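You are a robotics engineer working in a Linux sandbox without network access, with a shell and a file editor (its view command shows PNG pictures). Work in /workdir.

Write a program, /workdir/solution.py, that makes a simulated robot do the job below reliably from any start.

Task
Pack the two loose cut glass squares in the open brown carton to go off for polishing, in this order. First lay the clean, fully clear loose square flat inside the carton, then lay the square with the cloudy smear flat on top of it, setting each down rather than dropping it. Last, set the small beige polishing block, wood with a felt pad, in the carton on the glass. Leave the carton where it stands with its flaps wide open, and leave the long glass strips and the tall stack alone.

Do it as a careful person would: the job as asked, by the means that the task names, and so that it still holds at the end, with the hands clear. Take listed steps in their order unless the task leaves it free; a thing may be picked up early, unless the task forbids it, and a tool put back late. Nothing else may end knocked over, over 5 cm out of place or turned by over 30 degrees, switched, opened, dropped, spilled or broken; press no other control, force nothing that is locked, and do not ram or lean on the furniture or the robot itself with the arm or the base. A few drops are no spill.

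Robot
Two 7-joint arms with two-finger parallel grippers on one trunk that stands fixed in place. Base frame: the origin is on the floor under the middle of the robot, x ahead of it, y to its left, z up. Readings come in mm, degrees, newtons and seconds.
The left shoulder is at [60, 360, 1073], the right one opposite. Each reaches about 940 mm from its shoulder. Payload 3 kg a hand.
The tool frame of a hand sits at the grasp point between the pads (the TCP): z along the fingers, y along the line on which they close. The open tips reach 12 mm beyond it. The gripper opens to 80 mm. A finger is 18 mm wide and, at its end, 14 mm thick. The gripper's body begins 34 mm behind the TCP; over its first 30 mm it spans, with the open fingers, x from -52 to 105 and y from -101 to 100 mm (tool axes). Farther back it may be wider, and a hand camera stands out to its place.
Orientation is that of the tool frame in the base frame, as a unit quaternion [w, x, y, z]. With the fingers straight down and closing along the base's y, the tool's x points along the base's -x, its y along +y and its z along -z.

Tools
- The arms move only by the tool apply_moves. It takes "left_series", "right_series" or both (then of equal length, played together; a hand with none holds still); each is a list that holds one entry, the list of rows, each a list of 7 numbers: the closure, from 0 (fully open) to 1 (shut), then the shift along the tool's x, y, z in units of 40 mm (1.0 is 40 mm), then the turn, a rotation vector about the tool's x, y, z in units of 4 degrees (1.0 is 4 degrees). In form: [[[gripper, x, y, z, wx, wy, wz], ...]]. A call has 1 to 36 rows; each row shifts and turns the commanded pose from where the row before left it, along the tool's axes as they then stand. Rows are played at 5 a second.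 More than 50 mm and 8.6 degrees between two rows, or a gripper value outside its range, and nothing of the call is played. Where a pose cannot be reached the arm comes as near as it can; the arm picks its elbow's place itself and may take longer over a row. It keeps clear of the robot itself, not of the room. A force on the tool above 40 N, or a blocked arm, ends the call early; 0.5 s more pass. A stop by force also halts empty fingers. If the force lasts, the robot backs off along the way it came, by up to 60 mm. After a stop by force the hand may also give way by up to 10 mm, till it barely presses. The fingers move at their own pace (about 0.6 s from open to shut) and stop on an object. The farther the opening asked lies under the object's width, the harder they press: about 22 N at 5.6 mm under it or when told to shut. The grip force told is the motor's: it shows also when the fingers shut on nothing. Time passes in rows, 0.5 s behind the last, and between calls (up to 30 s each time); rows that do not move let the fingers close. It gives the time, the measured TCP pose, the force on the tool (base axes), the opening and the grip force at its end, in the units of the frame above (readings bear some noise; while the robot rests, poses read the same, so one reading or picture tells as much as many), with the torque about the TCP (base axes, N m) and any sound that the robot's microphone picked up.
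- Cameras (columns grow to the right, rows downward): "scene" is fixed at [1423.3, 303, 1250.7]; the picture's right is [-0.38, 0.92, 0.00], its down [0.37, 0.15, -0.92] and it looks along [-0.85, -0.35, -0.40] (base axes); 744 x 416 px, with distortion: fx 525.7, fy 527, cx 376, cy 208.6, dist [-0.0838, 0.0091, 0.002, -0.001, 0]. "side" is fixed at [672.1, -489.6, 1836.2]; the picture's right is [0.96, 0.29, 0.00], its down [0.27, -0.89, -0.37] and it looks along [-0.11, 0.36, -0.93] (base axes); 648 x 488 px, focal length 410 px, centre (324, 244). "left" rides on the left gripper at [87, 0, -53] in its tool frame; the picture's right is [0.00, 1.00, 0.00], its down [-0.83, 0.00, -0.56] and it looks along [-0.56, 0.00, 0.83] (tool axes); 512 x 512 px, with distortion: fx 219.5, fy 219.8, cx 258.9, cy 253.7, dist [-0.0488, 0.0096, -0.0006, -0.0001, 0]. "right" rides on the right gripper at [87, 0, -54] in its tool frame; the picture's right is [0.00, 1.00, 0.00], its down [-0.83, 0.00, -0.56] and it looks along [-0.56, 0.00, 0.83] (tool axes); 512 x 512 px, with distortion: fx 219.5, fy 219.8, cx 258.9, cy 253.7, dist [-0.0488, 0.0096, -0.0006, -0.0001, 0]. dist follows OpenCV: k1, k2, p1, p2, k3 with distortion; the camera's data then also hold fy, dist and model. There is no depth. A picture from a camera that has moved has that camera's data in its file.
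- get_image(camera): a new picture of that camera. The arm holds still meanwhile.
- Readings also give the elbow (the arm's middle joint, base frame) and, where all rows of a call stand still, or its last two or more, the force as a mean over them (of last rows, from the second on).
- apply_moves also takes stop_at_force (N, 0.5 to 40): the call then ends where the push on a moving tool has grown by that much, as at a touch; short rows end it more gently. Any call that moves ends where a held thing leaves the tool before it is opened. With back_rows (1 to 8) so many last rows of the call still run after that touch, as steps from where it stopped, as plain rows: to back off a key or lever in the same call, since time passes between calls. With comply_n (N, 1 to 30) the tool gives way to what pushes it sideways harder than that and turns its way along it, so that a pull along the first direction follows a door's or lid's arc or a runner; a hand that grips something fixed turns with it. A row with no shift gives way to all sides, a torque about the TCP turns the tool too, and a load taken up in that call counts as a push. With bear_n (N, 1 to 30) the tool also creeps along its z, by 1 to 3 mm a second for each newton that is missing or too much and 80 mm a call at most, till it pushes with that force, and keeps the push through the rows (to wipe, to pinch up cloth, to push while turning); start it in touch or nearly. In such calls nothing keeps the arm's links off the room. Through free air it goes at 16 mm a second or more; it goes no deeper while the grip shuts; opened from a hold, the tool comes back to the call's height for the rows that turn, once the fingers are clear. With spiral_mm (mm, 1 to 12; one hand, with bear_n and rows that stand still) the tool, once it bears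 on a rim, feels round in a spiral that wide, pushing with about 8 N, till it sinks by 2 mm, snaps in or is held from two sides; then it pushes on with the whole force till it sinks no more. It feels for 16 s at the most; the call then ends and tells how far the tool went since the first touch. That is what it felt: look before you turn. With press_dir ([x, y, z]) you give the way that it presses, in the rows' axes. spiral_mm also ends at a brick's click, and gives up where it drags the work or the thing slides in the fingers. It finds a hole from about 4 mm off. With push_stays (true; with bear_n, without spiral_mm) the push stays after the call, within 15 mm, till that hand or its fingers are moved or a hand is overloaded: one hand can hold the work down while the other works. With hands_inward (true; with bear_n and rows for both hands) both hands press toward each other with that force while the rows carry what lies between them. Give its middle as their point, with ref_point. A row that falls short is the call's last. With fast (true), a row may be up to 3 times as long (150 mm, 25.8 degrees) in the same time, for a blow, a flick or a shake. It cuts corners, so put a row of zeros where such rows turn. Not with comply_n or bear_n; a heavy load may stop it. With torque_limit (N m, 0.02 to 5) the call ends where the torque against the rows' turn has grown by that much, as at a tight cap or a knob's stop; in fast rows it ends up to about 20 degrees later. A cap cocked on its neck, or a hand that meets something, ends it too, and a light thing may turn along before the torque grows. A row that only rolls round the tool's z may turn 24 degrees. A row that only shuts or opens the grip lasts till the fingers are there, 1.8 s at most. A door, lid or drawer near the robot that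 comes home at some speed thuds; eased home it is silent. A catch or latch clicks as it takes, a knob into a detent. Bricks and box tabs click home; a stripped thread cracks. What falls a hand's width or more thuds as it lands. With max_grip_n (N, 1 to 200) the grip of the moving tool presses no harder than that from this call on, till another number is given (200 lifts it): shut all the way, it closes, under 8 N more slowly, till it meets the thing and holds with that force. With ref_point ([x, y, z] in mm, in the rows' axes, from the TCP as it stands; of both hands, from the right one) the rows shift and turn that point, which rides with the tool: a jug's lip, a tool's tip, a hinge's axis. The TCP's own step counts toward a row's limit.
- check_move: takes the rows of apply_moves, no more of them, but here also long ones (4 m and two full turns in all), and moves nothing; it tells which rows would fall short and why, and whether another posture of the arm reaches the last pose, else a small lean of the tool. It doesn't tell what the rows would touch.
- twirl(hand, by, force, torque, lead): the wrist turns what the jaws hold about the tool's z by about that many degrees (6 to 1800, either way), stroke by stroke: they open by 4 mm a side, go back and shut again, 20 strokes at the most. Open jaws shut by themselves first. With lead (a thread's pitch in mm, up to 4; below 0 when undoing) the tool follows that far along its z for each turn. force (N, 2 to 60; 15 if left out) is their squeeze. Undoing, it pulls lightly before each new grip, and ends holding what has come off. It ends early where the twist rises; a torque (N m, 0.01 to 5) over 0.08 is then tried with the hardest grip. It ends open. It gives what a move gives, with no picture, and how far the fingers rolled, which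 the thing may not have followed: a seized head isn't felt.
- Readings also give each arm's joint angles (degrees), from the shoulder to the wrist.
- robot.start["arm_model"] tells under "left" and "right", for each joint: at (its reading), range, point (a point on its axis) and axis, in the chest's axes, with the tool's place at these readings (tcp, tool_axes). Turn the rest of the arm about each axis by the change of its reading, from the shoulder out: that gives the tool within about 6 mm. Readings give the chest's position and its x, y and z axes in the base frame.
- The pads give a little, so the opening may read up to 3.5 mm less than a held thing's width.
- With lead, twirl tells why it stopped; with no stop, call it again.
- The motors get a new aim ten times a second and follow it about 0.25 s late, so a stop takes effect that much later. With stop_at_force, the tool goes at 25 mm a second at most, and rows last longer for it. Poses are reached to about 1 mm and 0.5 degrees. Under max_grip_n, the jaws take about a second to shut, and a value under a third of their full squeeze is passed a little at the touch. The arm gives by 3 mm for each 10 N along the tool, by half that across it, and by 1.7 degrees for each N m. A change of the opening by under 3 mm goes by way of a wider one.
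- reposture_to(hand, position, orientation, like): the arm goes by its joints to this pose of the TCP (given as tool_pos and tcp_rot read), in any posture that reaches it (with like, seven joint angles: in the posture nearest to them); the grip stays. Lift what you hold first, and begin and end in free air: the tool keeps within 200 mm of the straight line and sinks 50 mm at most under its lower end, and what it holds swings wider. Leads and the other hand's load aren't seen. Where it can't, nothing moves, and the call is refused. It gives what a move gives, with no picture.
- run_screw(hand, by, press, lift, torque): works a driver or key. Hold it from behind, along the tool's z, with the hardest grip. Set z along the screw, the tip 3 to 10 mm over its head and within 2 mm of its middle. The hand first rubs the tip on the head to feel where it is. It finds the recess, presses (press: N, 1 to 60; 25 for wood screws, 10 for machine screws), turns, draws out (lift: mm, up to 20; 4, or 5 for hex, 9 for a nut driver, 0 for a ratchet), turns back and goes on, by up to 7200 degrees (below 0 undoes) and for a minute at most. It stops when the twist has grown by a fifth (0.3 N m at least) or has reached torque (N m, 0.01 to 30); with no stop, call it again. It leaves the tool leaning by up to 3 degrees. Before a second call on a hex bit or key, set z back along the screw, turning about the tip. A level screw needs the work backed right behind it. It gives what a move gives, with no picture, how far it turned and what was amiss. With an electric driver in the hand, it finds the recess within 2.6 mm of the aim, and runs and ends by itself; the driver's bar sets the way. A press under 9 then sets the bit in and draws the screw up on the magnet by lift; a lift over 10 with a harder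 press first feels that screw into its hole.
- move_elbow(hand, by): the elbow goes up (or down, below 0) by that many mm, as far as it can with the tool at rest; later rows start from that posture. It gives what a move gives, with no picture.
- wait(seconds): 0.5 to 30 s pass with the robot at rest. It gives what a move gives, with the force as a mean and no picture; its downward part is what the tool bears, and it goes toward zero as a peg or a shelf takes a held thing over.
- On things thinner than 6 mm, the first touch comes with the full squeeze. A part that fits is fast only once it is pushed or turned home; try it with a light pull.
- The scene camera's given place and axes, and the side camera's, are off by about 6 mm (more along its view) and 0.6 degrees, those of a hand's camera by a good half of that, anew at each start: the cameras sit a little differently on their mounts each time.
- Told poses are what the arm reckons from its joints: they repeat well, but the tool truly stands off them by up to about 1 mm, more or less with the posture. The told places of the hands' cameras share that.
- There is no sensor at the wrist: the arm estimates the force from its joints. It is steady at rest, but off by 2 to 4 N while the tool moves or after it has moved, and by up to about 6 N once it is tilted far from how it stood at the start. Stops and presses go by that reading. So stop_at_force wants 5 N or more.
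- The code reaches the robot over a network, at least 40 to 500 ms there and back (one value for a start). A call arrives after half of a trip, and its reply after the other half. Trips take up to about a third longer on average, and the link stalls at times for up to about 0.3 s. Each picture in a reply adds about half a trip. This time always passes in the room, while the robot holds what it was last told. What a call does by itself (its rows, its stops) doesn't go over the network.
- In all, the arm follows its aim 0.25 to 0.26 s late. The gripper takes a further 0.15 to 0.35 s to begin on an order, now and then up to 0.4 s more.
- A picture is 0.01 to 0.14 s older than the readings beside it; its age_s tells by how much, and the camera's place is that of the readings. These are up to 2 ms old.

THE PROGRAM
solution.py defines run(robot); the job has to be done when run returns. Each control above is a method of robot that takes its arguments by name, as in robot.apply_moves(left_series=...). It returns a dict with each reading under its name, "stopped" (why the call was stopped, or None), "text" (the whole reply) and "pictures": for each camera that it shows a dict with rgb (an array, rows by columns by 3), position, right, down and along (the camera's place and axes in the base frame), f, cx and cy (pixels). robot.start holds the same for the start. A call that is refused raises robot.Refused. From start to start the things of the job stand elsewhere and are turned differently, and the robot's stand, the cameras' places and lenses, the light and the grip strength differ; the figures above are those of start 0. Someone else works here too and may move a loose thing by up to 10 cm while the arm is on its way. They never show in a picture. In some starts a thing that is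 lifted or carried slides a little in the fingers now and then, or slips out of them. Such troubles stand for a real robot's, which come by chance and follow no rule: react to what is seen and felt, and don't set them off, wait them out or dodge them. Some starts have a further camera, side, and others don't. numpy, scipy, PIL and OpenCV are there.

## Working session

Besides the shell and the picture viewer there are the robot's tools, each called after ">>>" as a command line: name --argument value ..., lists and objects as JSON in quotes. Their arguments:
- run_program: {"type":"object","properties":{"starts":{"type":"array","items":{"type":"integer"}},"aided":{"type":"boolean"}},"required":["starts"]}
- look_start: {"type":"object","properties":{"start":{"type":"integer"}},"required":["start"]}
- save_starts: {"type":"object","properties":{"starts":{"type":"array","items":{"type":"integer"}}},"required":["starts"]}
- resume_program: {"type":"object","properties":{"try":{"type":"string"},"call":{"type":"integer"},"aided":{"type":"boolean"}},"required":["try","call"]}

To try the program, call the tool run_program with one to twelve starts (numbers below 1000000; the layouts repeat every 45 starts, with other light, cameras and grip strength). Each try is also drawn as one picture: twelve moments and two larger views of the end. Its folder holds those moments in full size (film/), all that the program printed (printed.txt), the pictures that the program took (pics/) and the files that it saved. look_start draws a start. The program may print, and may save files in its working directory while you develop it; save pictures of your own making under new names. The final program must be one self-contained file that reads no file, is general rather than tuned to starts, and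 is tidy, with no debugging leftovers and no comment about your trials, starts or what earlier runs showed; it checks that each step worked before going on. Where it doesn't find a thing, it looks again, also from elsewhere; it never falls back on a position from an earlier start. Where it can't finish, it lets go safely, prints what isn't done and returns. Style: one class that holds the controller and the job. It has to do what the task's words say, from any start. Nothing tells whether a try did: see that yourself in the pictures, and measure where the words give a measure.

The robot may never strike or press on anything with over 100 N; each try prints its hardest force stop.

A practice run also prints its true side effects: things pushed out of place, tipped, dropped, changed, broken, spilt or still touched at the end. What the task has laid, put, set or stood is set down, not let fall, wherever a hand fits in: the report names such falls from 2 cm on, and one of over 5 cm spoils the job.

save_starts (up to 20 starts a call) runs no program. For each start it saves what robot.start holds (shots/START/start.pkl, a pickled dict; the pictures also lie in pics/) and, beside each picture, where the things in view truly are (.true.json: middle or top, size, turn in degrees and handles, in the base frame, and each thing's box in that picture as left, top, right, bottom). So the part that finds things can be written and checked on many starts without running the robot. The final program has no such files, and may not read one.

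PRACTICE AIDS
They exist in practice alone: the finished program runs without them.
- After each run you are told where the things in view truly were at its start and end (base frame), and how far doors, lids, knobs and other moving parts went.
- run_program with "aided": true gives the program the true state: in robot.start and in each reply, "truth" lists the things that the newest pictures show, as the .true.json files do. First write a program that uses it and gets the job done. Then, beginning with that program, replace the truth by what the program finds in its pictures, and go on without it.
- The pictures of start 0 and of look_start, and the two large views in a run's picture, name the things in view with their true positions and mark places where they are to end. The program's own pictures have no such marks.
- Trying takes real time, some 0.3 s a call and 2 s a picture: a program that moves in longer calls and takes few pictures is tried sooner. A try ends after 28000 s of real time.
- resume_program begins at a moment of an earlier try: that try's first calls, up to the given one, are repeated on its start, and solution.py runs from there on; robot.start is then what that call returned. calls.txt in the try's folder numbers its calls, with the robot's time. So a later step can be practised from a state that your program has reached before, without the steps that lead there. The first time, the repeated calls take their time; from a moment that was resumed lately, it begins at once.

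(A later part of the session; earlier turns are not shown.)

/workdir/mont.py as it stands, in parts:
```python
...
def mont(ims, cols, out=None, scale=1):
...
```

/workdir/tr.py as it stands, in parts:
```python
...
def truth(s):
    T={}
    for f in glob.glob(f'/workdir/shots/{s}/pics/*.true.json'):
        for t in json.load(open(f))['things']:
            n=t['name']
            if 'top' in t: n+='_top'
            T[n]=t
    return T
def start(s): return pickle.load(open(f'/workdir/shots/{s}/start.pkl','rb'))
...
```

```bash
cd /workdir && ls && cat base.py && cat lib.py tr.py mont.py
```

```text
base.py
e1.py
e2.py
e3.py
e4.py
e5.py
hg.py
lib.py
mont.py
pics
runs
shots
solution.py
start0
tr.py
v
import numpy as np, cv2, pickle
from scipy.spatial.transform import Rotation as Rot
np.set_printoptions(precision=2, suppress=True, linewidth=200)
def quatR(q): return Rot.from_quat([q[1],q[2],q[3],q[0]]).as_matrix()
def Rquat(R):
    x,y,z,w=Rot.from_matrix(R).as_quat(); return [float(w),float(x),float(y),float(z)]
def rot(axis,deg):
    a=np.asarray(axis,float); return Rot.from_rotvec(a/np.linalg.norm(a)*np.radians(deg)).as_matrix()
DOWN=np.diag([-1.,1,-1])
def down(yaw): return rot([0,0,1],yaw)@DOWN
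def frame(z,y):
    z=np.asarray(z,float); z=z/np.linalg.norm(z); y=np.asarray(y,float); y=y-z*(y@z); y/=np.linalg.norm(y)
    return np.column_stack([np.cross(y,z),y,z])
def ang(A,Bm): return np.degrees(np.linalg.norm(Rot.from_matrix(A.T@Bm).as_rotvec()))
class Arm:
    def __init__(s,st,h):
        m=st['arm_model'][h]; c=np.array(st['chest position'])
        s.at=np.array(m['at']); s.lim=np.array(m['range']); s.pt=np.array(m['point'])+c; s.ax=np.array(m['axis']); s.ax/=np.linalg.norm(s.ax,axis=1)[:,None]
        s.p0=np.array(m['tcp'])+c; s.R0=np.array(m['tool_axes']).T
    def fk(s,q):
        Rs=Rot.from_rotvec(s.ax*np.radians(np.asarray(q)-s.at)[:,None]).as_matrix()
        R=np.eye(3); t=np.zeros(3); P=[];A=[]
        for i in range(7):
            P.append(R@s.pt[i]+t); A.append(R@s.ax[i])
            t=t+R@(s.pt[i]-Rs[i]@s.pt[i]); R=R@Rs[i]
        return R@s.p0+t,R@s.R0,np.array(P),np.array(A)
    def ik(s,p,R,q,n=100,margin=5):
        q=np.array(q,float)
        for i in range(n):
            a,Ra,P,A=s.fk(q); e=np.r_[p-a,200*Rot.from_matrix(R@Ra.T).as_rotvec()]
            if np.linalg.norm(e)<0.2: break
            J=np.vstack([np.cross(A,a-P).T,200*A.T]); e=e*min(1,60/np.linalg.norm(e))
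            q=np.clip(q+np.degrees(J.T@np.linalg.solve(J@J.T+100*np.eye(6),e)),s.lim[:,0]+margin,s.lim[:,1]-margin)
        a,Ra,P,A=s.fk(q)
        return q,np.linalg.norm(np.r_[p-a,200*Rot.from_matrix(R@Ra.T).as_rotvec()])
class B:
    def __init__(s,robot):
        s.r=robot; s.last=robot.start; s.grip={h:float(np.clip(1-robot.start[h+'_opening']/80,0,1)) for h in('left','right')}
        for h in s.grip:
            if robot.start[h+'_gripper_force']>3: s.grip[h]=1.0
        s.truth={}; s.note(robot.start); s.cmd={h:s.pose(h) for h in s.grip}
    def note(s,r):
        s.last={**s.last,**{k:v for k,v in r.items() if k not in('pictures','truth')}}
        for x in r.get('truth',[]): s.truth[x['name']+('_top' if 'top' in x else '')]=x
        return r
    def pose(s,h): return np.array(s.last[h+'_tool_pos'],float),quatR(s.last[h+'_tcp_rot'])
    def rows(s,h,way,step=45,turn=8):
        p,R=s.cmd[h]; rows=[]
        for q,Q,g in way:
            q=p if q is None else np.asarray(q,float); Q=R if Q is None else Q
            if g is not None: s.grip[h]=g
            w=Rot.from_matrix(R.T@Q).as_rotvec(); n=max(1,int(np.ceil(max(np.linalg.norm(q-p)/step,np.degrees(np.linalg.norm(w))/turn))))
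            d=(q-p)/n; dR=Rot.from_rotvec(w/n).as_matrix()
            for i in range(n):
                rows.append([float(s.grip[h]),*map(float,R.T@d/40),*map(float,np.degrees(w/n)/4)]); R=R@dR; p=p+d
        return rows,(p,R)
    def path(s,h,way,step=45,turn=8,hold=0,**kw):
        rows,end=s.rows(h,way,step,turn); rows+=[[rows[-1][0],0,0,0,0,0,0]]*hold
        for i in range(0,len(rows),36):
            r=s.note(s.r.apply_moves(**{h+'_series':[rows[i:i+36]]},**kw))
            if r['stopped']: print('   STOP',r['stopped']); break
        p,R=s.pose(h); s.err=(p-end[0],ang(R,end[1]))
        if 'sound' in r['text'] or 'heard' in r['text']: print([l for l in r['text'].split('\n') if 'sound' in l or 'heard' in l])
        s.cmd[h]=(p,R) if r['stopped'] or 'bear_n' in kw or np.linalg.norm(s.err[0])>6 or s.err[1]>3 else end
        return r
    def go(s,h,p=None,R=None,g=None,**kw): return s.path(h,[(p,R,g)],**kw)
    def by(s,h,d,**kw): return s.go(h,s.cmd[h][0]+np.asarray(d,float),**kw)
    def repose(s,h,p,R,like=None):
        kw={} if like is None else {'like':[float(x) for x in like]}
        r=s.note(s.r.reposture_to(hand=h,position=[float(x) for x in p],orientation=Rquat(R),**kw)); s.cmd[h]=(np.array(p,float),R); s.err=(s.pose(h)[0]-p,ang(R,s.pose(h)[1])); return r
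    def show(s,h,tag=''):
        l=s.last; print(tag,h,'t',l['t'],'p',l[h+'_tool_pos'],'err',getattr(s,'err',[0,0])[0],round(getattr(s,'err',[0,0])[1],2),'F',l[h+'_contact_force'],'T',l[h+'_ft_torque'],'op',l[h+'_opening'],l[h+'_gripper_force'],'q',l[h+'_joint angles'])
    def pic(s,cam,name=None):
        r=s.note(s.r.get_image(camera=cam)); p=r['pictures'][cam]
        if name:
            p=dict(p); p['state']={k:v for k,v in s.last.items() if k not in('pictures','truth','text','arm_model')}; p['truth']=dict(s.truth)
            pickle.dump(p,open(name+'.pkl','wb'))
        return p
    def tell(s,*names):
        for n in names:
            t=s.truth.get(n,{}); print('   truth',n,t.get('centre'),t.get('yaw'),t.get('tilt'),t.get('foot_top_z'),t.get('now'))
G1,G2,BL,CT='single glass square','smeared glass square','felt polishing block','small carton'
import numpy as np, cv2
from scipy.spatial.transform import Rotation as Rot
def project(p,P):
    P=np.asarray(P,float); d=P-np.asarray(p['position'])
    z=d@np.asarray(p['along']); zz=np.maximum(z,1e-3)
    x=d@np.asarray(p['right'])/zz; y=d@np.asarray(p['down'])/zz
    k1,k2,p1,p2,k3=p.get('dist',np.zeros(5)); r2=x*x+y*y
    s=1+k1*r2+k2*r2**2+k3*r2**3
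    xd=x*s+2*p1*x*y+p2*(r2+2*x*x); yd=y*s+p1*(r2+2*y*y)+2*p2*x*y
    u=p['f']*xd+p['cx']; v=p.get('fy',p['f'])*yd+p['cy']
    bad=(z<1)|(r2>4)
    return np.stack([np.where(bad,-1e4,u),np.where(bad,-1e4,v)],-1)
def ortho(p,x0,x1,y0,y1,z,res=1.0):
    xs=np.arange(x0,x1,res); ys=np.arange(y0,y1,res)
    X,Y=np.meshgrid(xs,ys,indexing='ij')
    uv=project(p,np.stack([X,Y,np.full_like(X,z)],-1)).astype(np.float32)
    return cv2.remap(p['rgb'],uv[...,0],uv[...,1],cv2.INTER_CUBIC)
def quatR(q): return Rot.from_quat([q[1],q[2],q[3],q[0]]).as_matrix()
import json,glob,pickle,sys
def truth(s):
    T={}
    for f in glob.glob(f'/workdir/shots/{s}/pics/*.true.json'):
        for t in json.load(open(f))['things']:
            n=t['name']
            if 'top' in t: n+='_top'
            T[n]=t
    return T
def start(s): return pickle.load(open(f'/workdir/shots/{s}/start.pkl','rb'))
if __name__=='__main__':
  for s in range(35):
    T=truth(s); d=start(s)
    print(s,list(d['pictures']),d['left_tool_pos'],d['right_tool_pos'],d['chest position'])
    for n,t in T.items():
        if 'flap' in n: continue
        if 'second' in n or 'third' in n: continue
        print('    ',n[:22].ljust(22),t.get('centre',t.get('top')),t.get('size'),t.get('yaw'))
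import sys, cv2, numpy as np
def mont(ims, cols, out=None, scale=1):
    h=max(i.shape[0] for i in ims); w=max(i.shape[1] for i in ims)
    rows=(len(ims)+cols-1)//cols
    M=np.zeros((rows*h,cols*w,3),np.uint8)
    for k,i in enumerate(ims):
        if i.ndim==2: i=np.dstack([i]*3)
        M[k//cols*h:k//cols*h+i.shape[0],k%cols*w:k%cols*w+i.shape[1]]=i
    if scale!=1: M=cv2.resize(M,None,fx=scale,fy=scale,interpolation=cv2.INTER_AREA if scale<1 else cv2.INTER_CUBIC)
    if out: cv2.imwrite(out,M)
    return M
if __name__=='__main__':
    out,cols,scale=sys.argv[1],int(sys.argv[2]),float(sys.argv[3])
    mont([cv2.imread(f) for f in sys.argv[4:]],cols,out,scale)
```

```bash
cd /workdir && cat e2.py && echo ------- && cat e3.py && echo ------ && cat e5.py && ls runs v
```

```text
def wrap(a,p=90): return (a+p/2)%p-p/2
def run(robot):
    b=B(robot); h='right'; xe=450
    c=np.array(b.truth[G1]['centre']); yaw=wrap(b.truth[G1]['yaw'])
    tgt=np.array([xe+16,-220.]); tyaw=-15
    off=rot([0,0,1],yaw)@[15,0,0]
    b.go(h,[c[0]+off[0],c[1]+off[1],835],down(yaw),0.3); b.show(h)
    b.by(h,[0,0,-25],step=2,stop_at_force=6); b.show(h,'glass')
    b.go(h,hold=4,bear_n=14); b.show(h,'bear')
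    off=rot([0,0,1],tyaw)@[15,0,0]
    z=b.pose(h)[0][2]
    b.go(h,[560,-220,z],down(tyaw),step=8,turn=2,bear_n=14); b.show(h,'drag'); b.pic('side'); b.tell(G1)
    b.go(h,[560,-220,z],down(tyaw+30),step=8,turn=2,bear_n=14); b.show(h,'drag'); b.pic('side'); b.tell(G1)
    b.go(h,[560,-220,z],down(tyaw),step=8,turn=2,bear_n=14); b.show(h,'drag'); b.pic('side'); b.tell(G1)
    b.go(h,[tgt[0]+off[0]+5,tgt[1]+off[1],z],down(tyaw),step=8,turn=2,bear_n=14); b.show(h,'drag'); b.pic('side'); b.tell(G1)
    b.by(h,[0,0,100]); b.pic(h,'over'); b.tell(G1)
    b.go(h,[560,-480,1050],down(0),0)
    h='left'
    c=np.array(b.truth[G1]['centre']); yaw=wrap(b.truth[G1]['yaw']); d=rot([0,0,1],yaw)@[1,0,0]
    R=frame(d,[0,0,-1]); p=c-d*(54.5-3); p[2]=802.5
    A=Arm(robot.start,h)
    q,e=A.ik(p-40*d+[0,0,120],R,[60,55,5,95,-120,80,-110]); print(q,e)
    b.repose(h,p-40*d+[0,0,120],R,q); b.show(h,'pre')
    b.go(h,p-40*d,R,0.6,step=30); b.show(h,'low'); b.pic(h,'low'); b.pic('scene')
    b.go(h,p,R,step=10,stop_at_force=8); b.show(h,'in'); b.pic(h,'in')
    b.go(h,g=1,hold=2); b.show(h,'shut'); b.pic(h,'shut'); b.tell(G1)
    b.by(h,[0,0,30],step=10); b.show(h,'lift'); b.pic('side'); b.tell(G1)
    b.by(h,[60,0,100],step=20); b.show(h,'lift'); b.pic('side'); b.tell(G1); b.pic('right','held')
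-------
TH=30
def run(robot):
    b=B(robot); h='left'
    c=np.array([664,236,804.]); yaw=101
    W=np.array([0,0,1.]); u=-(rot(W,yaw)@[1,0,0]); v=np.cross(W,u)
    def P(a,bb,w): return c+a*u+bb*v+w*W
    def hand(th):
        t=np.radians(th); return frame(-np.sin(t)*u-np.cos(t)*W, np.cos(t)*u-np.sin(t)*W)
    def st(tag):
        g=b.truth[G1]; k=b.truth[CT]; p,R=b.pose(h)
        print(tag,'tcp',np.array([(p-c)@u,(p-c)@v,p[2]-804]),'glass u %.1f'%((g['centre']-c)@u),'tilt',g['tilt'],g['foot_top_z'],'carton u %.1f'%((k['centre']-c)@u),k['yaw'],b.last[h+'_opening'])
    b.pic('side')
    a0=75; R=hand(90-a0); 
    foot=P(-70+2.5+0.5,0,0.65)
    p=foot-R[:,2]*106
    b.go(h,p+[0,0,2],R,step=4); st('wall')
    b.go(h,p+[0,0,-5],R,step=1,stop_at_force=5); st('floor')
    def at(al,th,g,zc):
        a=np.radians(al); R=hand(th)
        C=P(-70+5*np.sin(a)+109*np.cos(a),0,109*np.sin(a))
        return C-R[:,1]*g/2-R[:,2]*zc,R,1-g/80
    b.go(h,g=1-60/80,hold=3); st('open')
    for al in [58,52,46,42,38,34,30,27,24,21,18,16]:
        th=min(TH,15+(58-al)*1.5) ; q=at(al,th,60,0)
        t=np.radians(th); Cw=109*np.sin(np.radians(al)); hh=75-(q[0]+q[1][:,1]*30-c)@u
        depth=(66-Cw)*np.cos(t)+hh*np.sin(t)
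        zc=max(0,depth+3-34)
        if zc>11: break
        b.path(h,[at(al,th,60,zc)],step=3,turn=2); st('al %d zc %.1f'%(al,zc))
    b.pic('left')
    R=b.cmd[h][1]
    for i in range(8):
        b.by(h,-R[:,2]*2); st('out')
    b.by(h,[0,0,120],step=15); st('end')
------
CAM=np.array([87,0,-53.])
def both(b,goals):
    rows={}
    n=max(len(b.rows(h,[(p,R,0)])[0]) for h,(p,R) in goals.items())
    for h,(p,R) in goals.items():
        r,e=b.rows(h,[(p,R,0)]); rows[h+'_series']=[r+[[0,0,0,0,0,0,0]]*(n+1-len(r))]; b.cmd[h]=e
    r=b.note(b.r.apply_moves(**rows))
    for h,(p,R) in goals.items():
        if np.linalg.norm(b.pose(h)[0]-p)>4: print('short',h,p,b.pose(h)[0]); b.cmd[h]=b.pose(h)
def view(c,yaw,pitch=0):
    R=down(yaw)@rot([0,1,0],pitch); return np.array(c,float)-R@CAM,R
def aim(t,dist,yaw,pitch=0):
    R=down(yaw)@rot([0,1,0],pitch); d=R@[-np.sin(np.radians(17)),0,np.cos(np.radians(17))]
    return np.array(t,float)-d*dist-R@CAM,R
def run(robot):
    b=B(robot)
    for k,(l,r) in enumerate([(([680,130,1200],50),([560,-520,1130],50)),(([560,330,1200],0),([470,-300,1130],0)),(([680,530,1200],-50),([560,-130,1130],-50))]):
        both(b,{'left':view(*l),'right':view(*r)}); b.pic('left',f'L{k}'); b.pic('right',f'R{k}')
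    c=np.array(b.truth[CT+'_top']['top']); k=np.array(b.truth[BL]['centre'])
    az=lambda p:np.degrees(np.arctan2(p[1]-360,p[0]-60))
    far=lambda p:np.hypot(p[1]-360,p[0]-60)
    pit=lambda p:-np.clip((far(p)-760)/7,0,25)
    both(b,{'left':aim(c+[0,0,40],270,az(c)-25,pit(c)),'right':aim(b.truth[G1]['centre'],190,0,8)}); b.pic('left','C0'); b.pic('right','G0')
    both(b,{'left':aim(c+[0,0,40],270,az(c)+25,pit(c)),'right':aim(b.truth[G2]['centre'],190,0,8)}); b.pic('left','C1'); b.pic('right','G1')
    both(b,{'left':aim(k,290,az(k),pit(k))}); b.pic('left','B0')
runs:
003_start0
004_start8
005_start8
006_start8
007_start8
008_start12
009_start0
009_start30
010_start14
010_start18
010_start20
010_start26
010_start28
010_start3
010_start33
010_start5
010_start6
010_start9

v:
a.png
b.png
```

View /workdir/start0/pics/000_side.png

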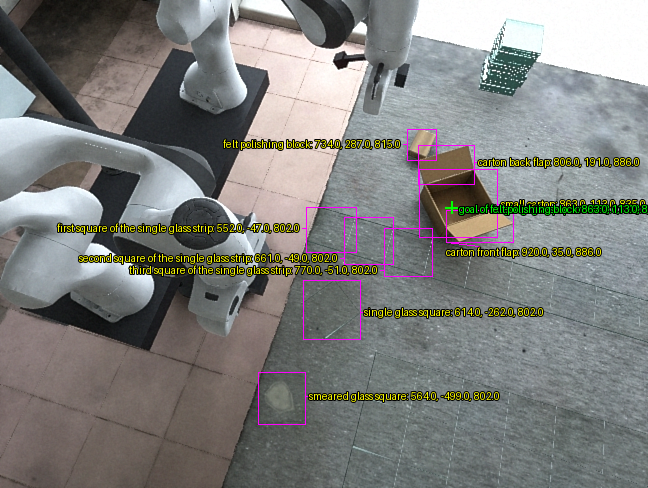

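```bash
cd /workdir && python3 - <<'E'
import pickle,cv2,numpy as np
from mont import mont
ims=[]
for n in ['L0','L1','L2','R0','R1','R2','C0','C1','B0','G0','G1']:
    p=pickle.load(open(f'runs/009_start0/{n}.pkl','rb'))
    ims.append(p['rgb'][...,::-1].copy())
mont(ims,4,'v/a.png',0.85)
print(p.keys()); print(p['truth'].keys())
for k,v in p['truth'].items(): print(k,{a:b for a,b in v.items() if a not in('name',)})
E
```

```text
dict_keys(['position', 'right', 'down', 'along', 'f', 'cx', 'cy', 'fy', 'dist', 'model', 'age_s', 'rgb', 'state', 'truth'])
dict_keys(['single glass square', 'small carton_top', 'smeared glass square', 'felt polishing block', 'carton back flap', 'first square of the single glass strip', 'second square of the single glass strip', 'small carton', 'carton front flap', 'third square of the single glass strip', 'first square of the middle glass strip', 'first square of the left glass strip', 'first square of the right glass strip', 'second square of the middle glass strip', 'second square of the left glass strip', 'second square of the right glass strip', 'fourth square of the single glass strip', 'top square of the stack', 'stacked glass square', 'tenth square from the top of the stack', 'fifth square of the single glass strip'])
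single glass square {'centre': [614.0, -262.0, 802.0], 'size': [109.0, 109.0, 5.0], 'yaw': -36.0, 'tilt': 0, 'foot_top_z': [800.0, 805.0]}
small carton_top {'top': [863.0, 113.0, 804.0], 'size': [140.0, 124.0], 'yaw': 36.0}
smeared glass square {'centre': [564.0, -499.0, 802.0], 'size': [109.0, 109.0, 5.0], 'yaw': -70.0, 'tilt': 0, 'foot_top_z': [800.0, 805.0]}
felt polishing block {'centre': [734.0, 287.0, 815.0], 'size': [90.0, 55.0, 30.0], 'yaw': 80.0, 'tilt': 0, 'foot_top_z': [800.0, 830.0]}
carton back flap {'centre': [806.0, 191.0, 886.0], 'handles': [[793.0, 210.0, 897.0]], 'moves': 'turns', 'axis': [-0.81, -0.59, 0.0], 'pivot': [824.0, 167.0, 870.0], 'now': 150.0, 'shut_open': [0.0, 150.0]}
first square of the single glass strip {'centre': [552.0, -47.0, 802.0], 'size': [109.0, 109.0, 5.0], 'yaw': -91.0, 'tilt': 0, 'foot_top_z': [800.0, 805.0]}
second square of the single glass strip {'centre': [661.0, -49.0, 802.0], 'size': [109.0, 109.0, 5.0], 'yaw': -91.0, 'tilt': 0, 'foot_top_z': [800.0, 805.0]}
small carton {'centre': [863.0, 113.0, 835.0], 'size': [150.0, 134.0, 70.0], 'yaw': 36.0, 'tilt': 0, 'foot_top_z': [800.0, 870.0]}
carton front flap {'centre': [920.0, 35.0, 886.0], 'handles': [[933.0, 16.0, 897.0]], 'moves': 'turns', 'axis': [0.81, 0.59, 0.0], 'pivot': [902.0, 59.0, 870.0], 'now': 150.0, 'shut_open': [0.0, 150.0]}
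third square of the single glass strip {'centre': [770.0, -51.0, 802.0], 'size': [109.0, 109.0, 5.0], 'yaw': -91.0, 'tilt': 0, 'foot_top_z': [800.0, 805.0]}
first square of the middle glass strip {'centre': [806.0, -498.0, 802.0], 'size': [109.0, 109.0, 5.0], 'yaw': -90.0, 'tilt': 0, 'foot_top_z': [800.0, 805.0]}
first square of the left glass strip {'centre': [806.0, -388.0, 802.0], 'size': [109.0, 109.0, 5.0], 'yaw': -90.0, 'tilt': 0, 'foot_top_z': [800.0, 805.0]}
first square of the right glass strip {'centre': [807.0, -608.0, 802.0], 'size': [109.0, 109.0, 5.0], 'yaw': -90.0, 'tilt': 0, 'foot_top_z': [800.0, 805.0]}
second square of the middle glass strip {'centre': [915.0, -497.0, 802.0], 'size': [109.0, 109.0, 5.0], 'yaw': -90.0, 'tilt': 0, 'foot_top_z': [800.0, 805.0]}
second square of the left glass strip {'centre': [915.0, -388.0, 802.0], 'size': [109.0, 109.0, 5.0], 'yaw': -90.0, 'tilt': 0, 'foot_top_z': [800.0, 805.0]}
second square of the right glass strip {'centre': [916.0, -607.0, 802.0], 'size': [109.0, 109.0, 5.0], 'yaw': -90.0, 'tilt': 0, 'foot_top_z': [800.0, 805.0]}
fourth square of the single glass strip {'centre': [879.0, -52.0, 802.0], 'size': [109.0, 109.0, 5.0], 'yaw': -91.0, 'tilt': 0, 'foot_top_z': [800.0, 805.0]}
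top square of the stack {'centre': [925.0, 616.0, 973.0], 'size': [109.0, 109.0, 5.0], 'yaw': -89.0, 'tilt': 1, 'foot_top_z': [970.0, 976.0]}
stacked glass square {'centre': [923.0, 616.0, 933.0], 'size': [109.0, 109.0, 5.0], 'yaw': -89.0, 'tilt': 1, 'foot_top_z': [930.0, 937.0]}
tenth square from the top of the stack {'centre': [923.0, 616.0, 928.0], 'size': [109.0, 109.0, 5.0], 'yaw': -89.0, 'tilt': 1, 'foot_top_z': [925.0, 932.0]}
fifth square of the single glass strip {'centre': [988.0, -54.0, 802.0], 'size': [109.0, 109.0, 5.0], 'yaw': -91.0, 'tilt': 0, 'foot_top_z': [800.0, 805.0]}
```

View /workdir/v/a.png

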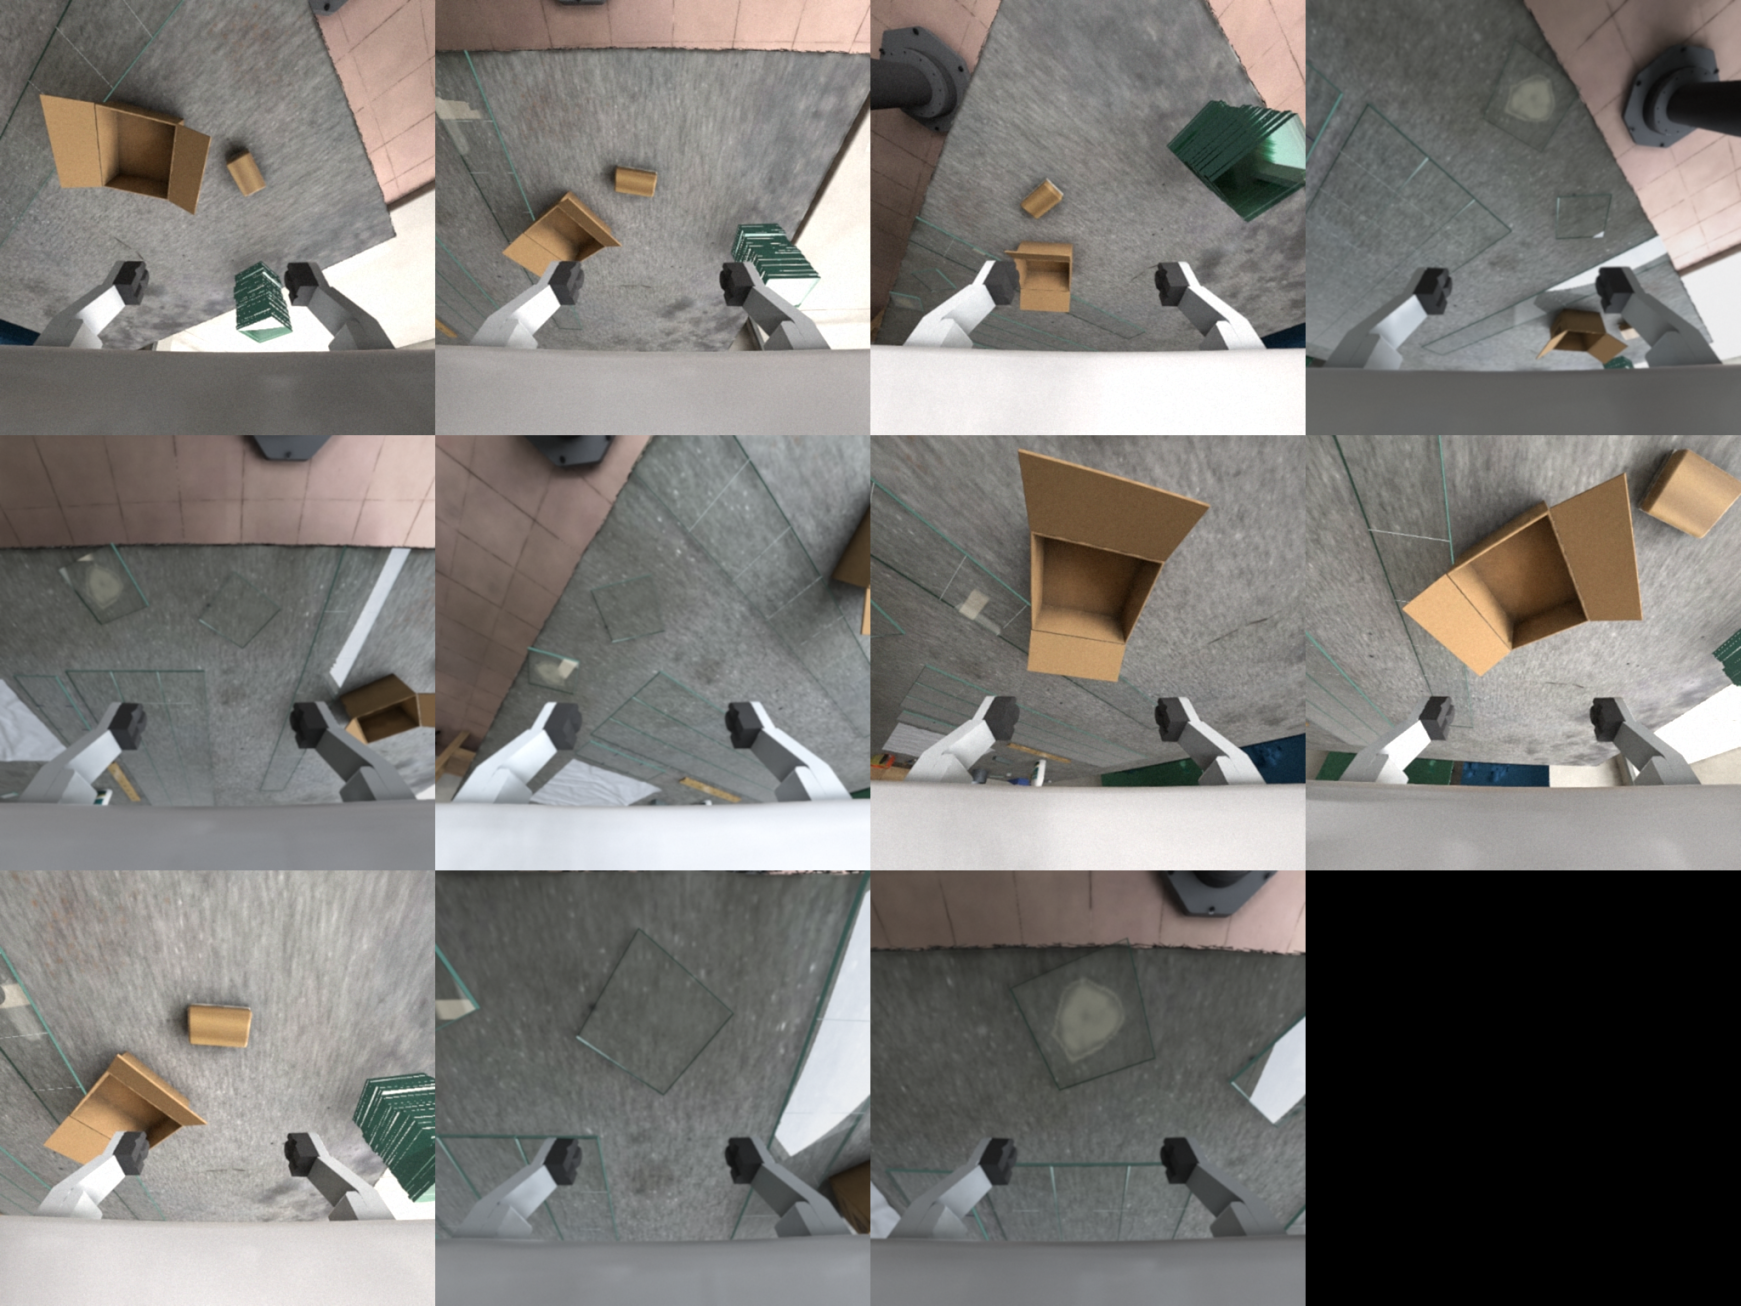

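```bash
cd /workdir && cat > lay.py <<'E'
from tr import *
import numpy as np
def layouts():
    out=[]
    for s in range(35):
        T=truth(s); d=start(s)
        c=T.get('small carton') or T.get('small carton_top'); cc=c.get('centre',c.get('top'))
        b=T.get('felt polishing block'); st=T.get('top square of the stack') or T.get('stacked glass square')
        g1=T.get('single glass square'); g2=T.get('smeared glass square'); sp=T.get('first square of the single glass strip')
        out.append(dict(s=s,c=np.array(cc[:2]),cy=c['yaw'],b=None if b is None else np.array(b['centre'][:2]),by=None if b is None else b['yaw'],st=None if st is None else np.array(st['centre'][:2]),
          g1=g1 and np.array(g1['centre'][:2]),g1y=g1 and g1['yaw'],g2=g2 and np.array(g2['centre'][:2]),g2y=g2 and g2['yaw'],sp=sp and np.array(sp['centre'][:2]),side='side' in d['pictures']))
    return out
if __name__=='__main__':
    L=layouts(); pickle.dump(L,open('layouts.pkl','wb'))
    for l in L:
        r=l['c']-[60,360]; az=np.degrees(np.arctan2(r[1],r[0])); rel=(l['cy']-az+90)%180-90
        Rm=np.radians(l['cy']); u=np.array([np.cos(Rm),np.sin(Rm)]); v=np.array([-u[1],u[0]])
        bb=l['b']-l['c']
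        print('%2d c %s d %4.0f az %4.0f rel %4.0f | blk %s d %4.0f rel(%4.0f,%4.0f) yawrel %4.0f | st %s d_c %s d_b %s| g1 %s %s g2 %s %s sp %s'%(l['s'],l['c'],np.linalg.norm(r),az,rel,l['b'],np.linalg.norm(l['b']-[60,360]),bb@u,bb@v,(l['by']-l['cy']+90)%180-90,l['st'],None if l['st'] is None else int(np.linalg.norm(l['st']-l['c'])),None if l['st'] is None else int(np.linalg.norm(l['st']-l['b'])),l['g1'],l['g1y'],l['g2'],l['g2y'],l['sp']))
E
python3 lay.py; python3 - <<'E'
import pickle
d=pickle.load(open('/workdir/shots/0/start.pkl','rb'))
print(d['arm_model']['left']); print(d['text'])
E
```

```text
 0 c [863. 113.] d  840 az  -17 rel   53 | blk [734. 287.] d  678 rel(  -2, 217) yawrel   44 | st None d_c None d_b None| g1 [ 614. -262.] -36.0 g2 [ 564. -499.] -70.0 sp [552. -47.]
 1 c [869. 339.] d  809 az   -1 rel  -21 | blk [662. 340.] d  602 rel( 192,  77) yawrel  -57 | st None d_c None d_b None| g1 [ 794. -119.] -32.0 g2 [ 675. -331.] -8.0 sp [602.  53.]
 2 c [657. 230.] d  611 az  -12 rel  -35 | blk [859. 367.] d  799 rel( -38,-241) yawrel  -32 | st None d_c None d_b None| g1 [ 790. -115.] -122.0 g2 [ 670. -339.] -14.0 sp [553.  53.]
 3 c [889. 190.] d  846 az  -12 rel    2 | blk [859. 336.] d  799 rel( -55, 139) yawrel  -34 | st None d_c None d_b None| g1 [ 730. -243.] -58.0 g2 [ 600. -407.] -168.0 sp [552. -47.]
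 4 c [846. 314.] d  787 az   -3 rel  -26 | blk [647. 493.] d  602 rel( 261, -60) yawrel  -66 | st None d_c None d_b None| g1 [ 621. -205.] 169.0 g2 [ 583. -488.] 139.0 sp [552.   3.]
 5 c [571. 246.] d  524 az  -13 rel   65 | blk [768. 417.] d  710 rel( 256, -50) yawrel  -24 | st None d_c None d_b None| g1 [ 687. -226.] 111.0 g2 [ 549. -465.] -85.0 sp [502. -47.]
 6 c [668. 164.] d  639 az  -18 rel   -8 | blk [628. 379.] d  568 rel(-130, 176) yawrel   61 | st None d_c None d_b None| g1 [ 541. -138.] 137.0 g2 [ 555. -359.] 0.0 sp [502.   3.]
 7 c [699. 203.] d  658 az  -14 rel  -19 | blk [745. 405.] d  686 rel(  71,-194) yawrel   -4 | st None d_c None d_b None| g1 [ 644. -219.] 74.0 g2 [ 610. -564.] -24.0 sp [602.   3.]
 8 c [664. 236.] d  617 az  -12 rel  -67 | blk [779. 520.] d  737 rel( 257,-167) yawrel  -85 | st None d_c None d_b None| g1 [ 581. -121.] 83.0 g2 [ 573. -466.] 127.0 sp [502.   3.]
 9 c [886. 199.] d  842 az  -11 rel   20 | blk [743. 502.] d  698 rel( -94, 322) yawrel   76 | st None d_c None d_b None| g1 [ 508. -266.] 114.0 g2 [ 578. -450.] -177.0 sp [502.   3.]
10 c [608. 188.] d  574 az  -17 rel  -85 | blk [701. 362.] d  641 rel(-190,  55) yawrel   -1 | st None d_c None d_b None| g1 [ 557. -218.] -111.0 g2 [ 624. -438.] 111.0 sp [502. -47.]
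11 c [931. 441.] d  875 az    5 rel  -49 | blk [716. 541.] d  681 rel( 224,  77) yawrel   56 | st None d_c None d_b None| g1 [ 761. -111.] 14.0 g2 [ 631. -364.] -79.0 sp [553.  53.]
12 c [857. 351.] d  797 az   -1 rel   28 | blk [677. 467.] d  626 rel(-108, 185) yawrel  -42 | st None d_c None d_b None| g1 [ 635. -282.] 72.0 g2 [ 677. -430.] 5.0 sp [602.   3.]
13 c [741. 267.] d  687 az   -8 rel   36 | blk [617. 490.] d  572 rel(   5,-255) yawrel   48 | st None d_c None d_b None| g1 [ 570. -272.] 130.0 g2 [ 593. -466.] 76.0 sp [552.   3.]
14 c [966. 296.] d  908 az   -4 rel  -14 | blk [885. 452.] d  830 rel(-125, 123) yawrel   77 | st None d_c None d_b None| g1 [ 730. -138.] -86.0 g2 [ 675. -409.] -149.0 sp [553.  53.]
15 c [670. 242.] d  621 az  -11 rel   90 | blk [668. 555.] d  639 rel(-307, -62) yawrel   -1 | st None d_c None d_b None| g1 [ 636. -118.] -93.0 g2 [ 573. -465.] 47.0 sp [552.   3.]
16 c [817. 305.] d  759 az   -4 rel   -6 | blk [615. 498.] d  572 rel(-232, 155) yawrel   55 | st None d_c None d_b None| g1 [ 693. -156.] 98.0 g2 [ 519. -445.] -135.0 sp [502.   3.]
17 c [855. 411.] d  797 az    4 rel   40 | blk [628. 267.] d  576 rel( 263, -54) yawrel    8 | st None d_c None d_b None| g1 [ 727. -202.] 106.0 g2 [ 643. -514.] -23.0 sp [552.   3.]
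18 c [717. 269.] d  663 az   -8 rel   90 | blk [775. 504.] d  729 rel(-241,  25) yawrel   22 | st None d_c None d_b None| g1 [ 669. -101.] 73.0 g2 [ 638. -283.] 136.0 sp [553.  53.]
19 c [812. 297.] d  755 az   -5 rel    9 | blk [691. 448.] d  637 rel( 110,-159) yawrel  -64 | st None d_c None d_b None| g1 [ 547. -351.] 176.0 g2 [ 523. -535.] 47.0 sp [502. -47.]
20 c [897. 243.] d  845 az   -8 rel   47 | blk [964. 420.] d  906 rel(-163, -95) yawrel  -56 | st None d_c None d_b None| g1 [ 687. -214.] 151.0 g2 [ 735. -477.] 85.0 sp [602.   3.]
21 c [929. 244.] d  877 az   -8 rel   55 | blk [708. 344.] d  648 rel(  78,-230) yawrel   47 | st None d_c None d_b None| g1 [ 605. -219.] 35.0 g2 [ 676. -448.] -57.0 sp [552.   3.]
22 c [674. 172.] d  642 az  -17 rel   45 | blk [757. 332.] d  698 rel( 148, 102) yawrel  -28 | st None d_c None d_b None| g1 [ 800. -144.] -29.0 g2 [ 617. -409.] -28.0 sp [602.   3.]
23 c [897. 127.] d  869 az  -16 rel   10 | blk [867. 435.] d  810 rel( -62, 303) yawrel  -24 | st None d_c None d_b None| g1 [ 611. -194.] 144.0 g2 [ 653. -417.] -48.0 sp [602. -47.]
24 c [786. 133.] d  761 az  -17 rel   37 | blk [891. 331.] d  832 rel( 166, 150) yawrel   -1 | st None d_c None d_b None| g1 [ 626. -222.] 178.0 g2 [ 621. -564.] 0.0 sp [552. -47.]
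25 c [622. 236.] d  576 az  -12 rel  -58 | blk [865. 532.] d  823 rel( 195,-330) yawrel  -64 | st None d_c None d_b None| g1 [ 498. -273.] -173.0 g2 [ 587. -542.] 113.0 sp [502.   3.]
26 c [946. 251.] d  893 az   -7 rel   78 | blk [788. 291.] d  731 rel(  14,-162) yawrel   57 | st None d_c None d_b None| g1 [ 787. -167.] 117.0 g2 [ 587. -360.] 92.0 sp [552.   3.]
27 c [792. 318.] d  733 az   -3 rel  -37 | blk [711. 516.] d  669 rel( 189,-100) yawrel   68 | st None d_c None d_b None| g1 [ 613. -234.] 98.0 g2 [ 675. -539.] -75.0 sp [552.   3.]
28 c [884. 208.] d  838 az  -10 rel  -41 | blk [827. 604.] d  805 rel(-344, 205) yawrel   42 | st None d_c None d_b None| g1 [ 574. -168.] -143.0 g2 [ 665. -370.] 23.0 sp [553.  53.]
29 c [689. 197.] d  650 az  -15 rel   51 | blk [804. 393.] d  745 rel(-208, -91) yawrel   48 | st None d_c None d_b None| g1 [ 741. -160.] -36.0 g2 [ 516. -492.] -143.0 sp [502.   3.]
30 c [949. 108.] d  924 az  -16 rel   48 | blk [865. 409.] d  806 rel(  88, 300) yawrel  -72 | st None d_c None d_b None| g1 [ 625. -215.] 132.0 g2 [ 610. -465.] 62.0 sp [552. -47.]
31 c [583. 396.] d  524 az    4 rel   -6 | blk [844. 576.] d  813 rel( 255, 189) yawrel  -11 | st None d_c None d_b None| g1 [ 598. -144.] -32.0 g2 [ 551. -442.] 163.0 sp [503.  53.]
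32 c [724. 372.] d  664 az    1 rel   85 | blk [875. 388.] d  815 rel(  26,-150) yawrel  -33 | st None d_c None d_b None| g1 [ 669. -166.] 136.0 g2 [ 582. -383.] 76.0 sp [502.   3.]
33 c [944. 169.] d  904 az  -12 rel  -68 | blk [763. 182.] d  725 rel( -44,-176) yawrel    2 | st None d_c None d_b None| g1 [ 754. -185.] 122.0 g2 [ 595. -409.] -116.0 sp [552. -47.]
34 c [855. 216.] d  808 az  -10 rel   25 | blk [870. 493.] d  821 rel(  86, 264) yawrel   83 | st None d_c None d_b None| g1 [ 698. -204.] -162.0 g2 [ 717. -367.] 161.0 sp [602.   3.]
{'at': [12.94, 1.45, 5.64, 111.97, -0.18, 66.58, 18.56], 'range': [[-164.0, 164.0], [-99.0, 99.0], [-164.0, 164.0], [6.0, 174.0], [-164.0, 164.0], [-33.0, 179.0], [-209.0, 119.0]], 'point': [[60.0, 360.0, 0.0], [60.0, 360.0, 0.0], [67.8, 358.2, 315.9], [146.0, 331.9, 313.8], [511.0, 209.0, 236.9], [511.0, 209.0, 236.9], [594.4, 180.9, 129.9]], 'axis': [[0.0, 0.0, -1.0], [0.2239, 0.9746, 0.0], [-0.0247, 0.0057, -0.9997], [0.3187, 0.9479, -0.0025], [-0.8695, 0.2934, 0.3974], [0.3198, 0.9475, 0.0004], [-0.0001, -0.0003, 1.0]], 'slides': [False, False, False, False, False, False, False], 'tcp': [594.4, 180.9, 29.9], 'tool_axes': [[-1.0, 0.0016, -0.0001], [0.0016, 1.0, 0.0003], [0.0001, 0.0003, -1.0]]}
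t: 0.0
left_tool_pos: [594.4, 180.8, 1102.7]
left_tcp_rot: [0.0, 0.001, 1.0, 0.0]
left_contact_force: [0.0, 0.0, 0.0]
left_ft_torque: [0.0, 0.0, 0.0]
left_opening: 79.9
left_gripper_force: 0.0
left_joint angles: [12.9, 1.5, 5.6, 112.0, -0.2, 66.6, 18.6]
left_elbow: [145.9, 332.0, 1387.1]
right_tool_pos: [462.9, -335.7, 1102.9]
right_tcp_rot: [0.0, 0.0, 1.0, 0.0]
right_contact_force: [0.0, 0.0, 0.0]
right_ft_torque: [0.0, 0.0, 0.0]
right_opening: 79.9
right_gripper_force: 0.1
right_joint angles: [1.3, -26.8, 1.9, 141.0, 1.0, 65.8, 2.6]
right_elbow: [-9.3, -359.0, 1392.1]
chest position: [0.1, 0.0, 1073.2]
chest axes: [[1.0, 0.0, 0.0], [0.0, 1.0, 0.0], [0.0, 0.0, 1.0]]
```

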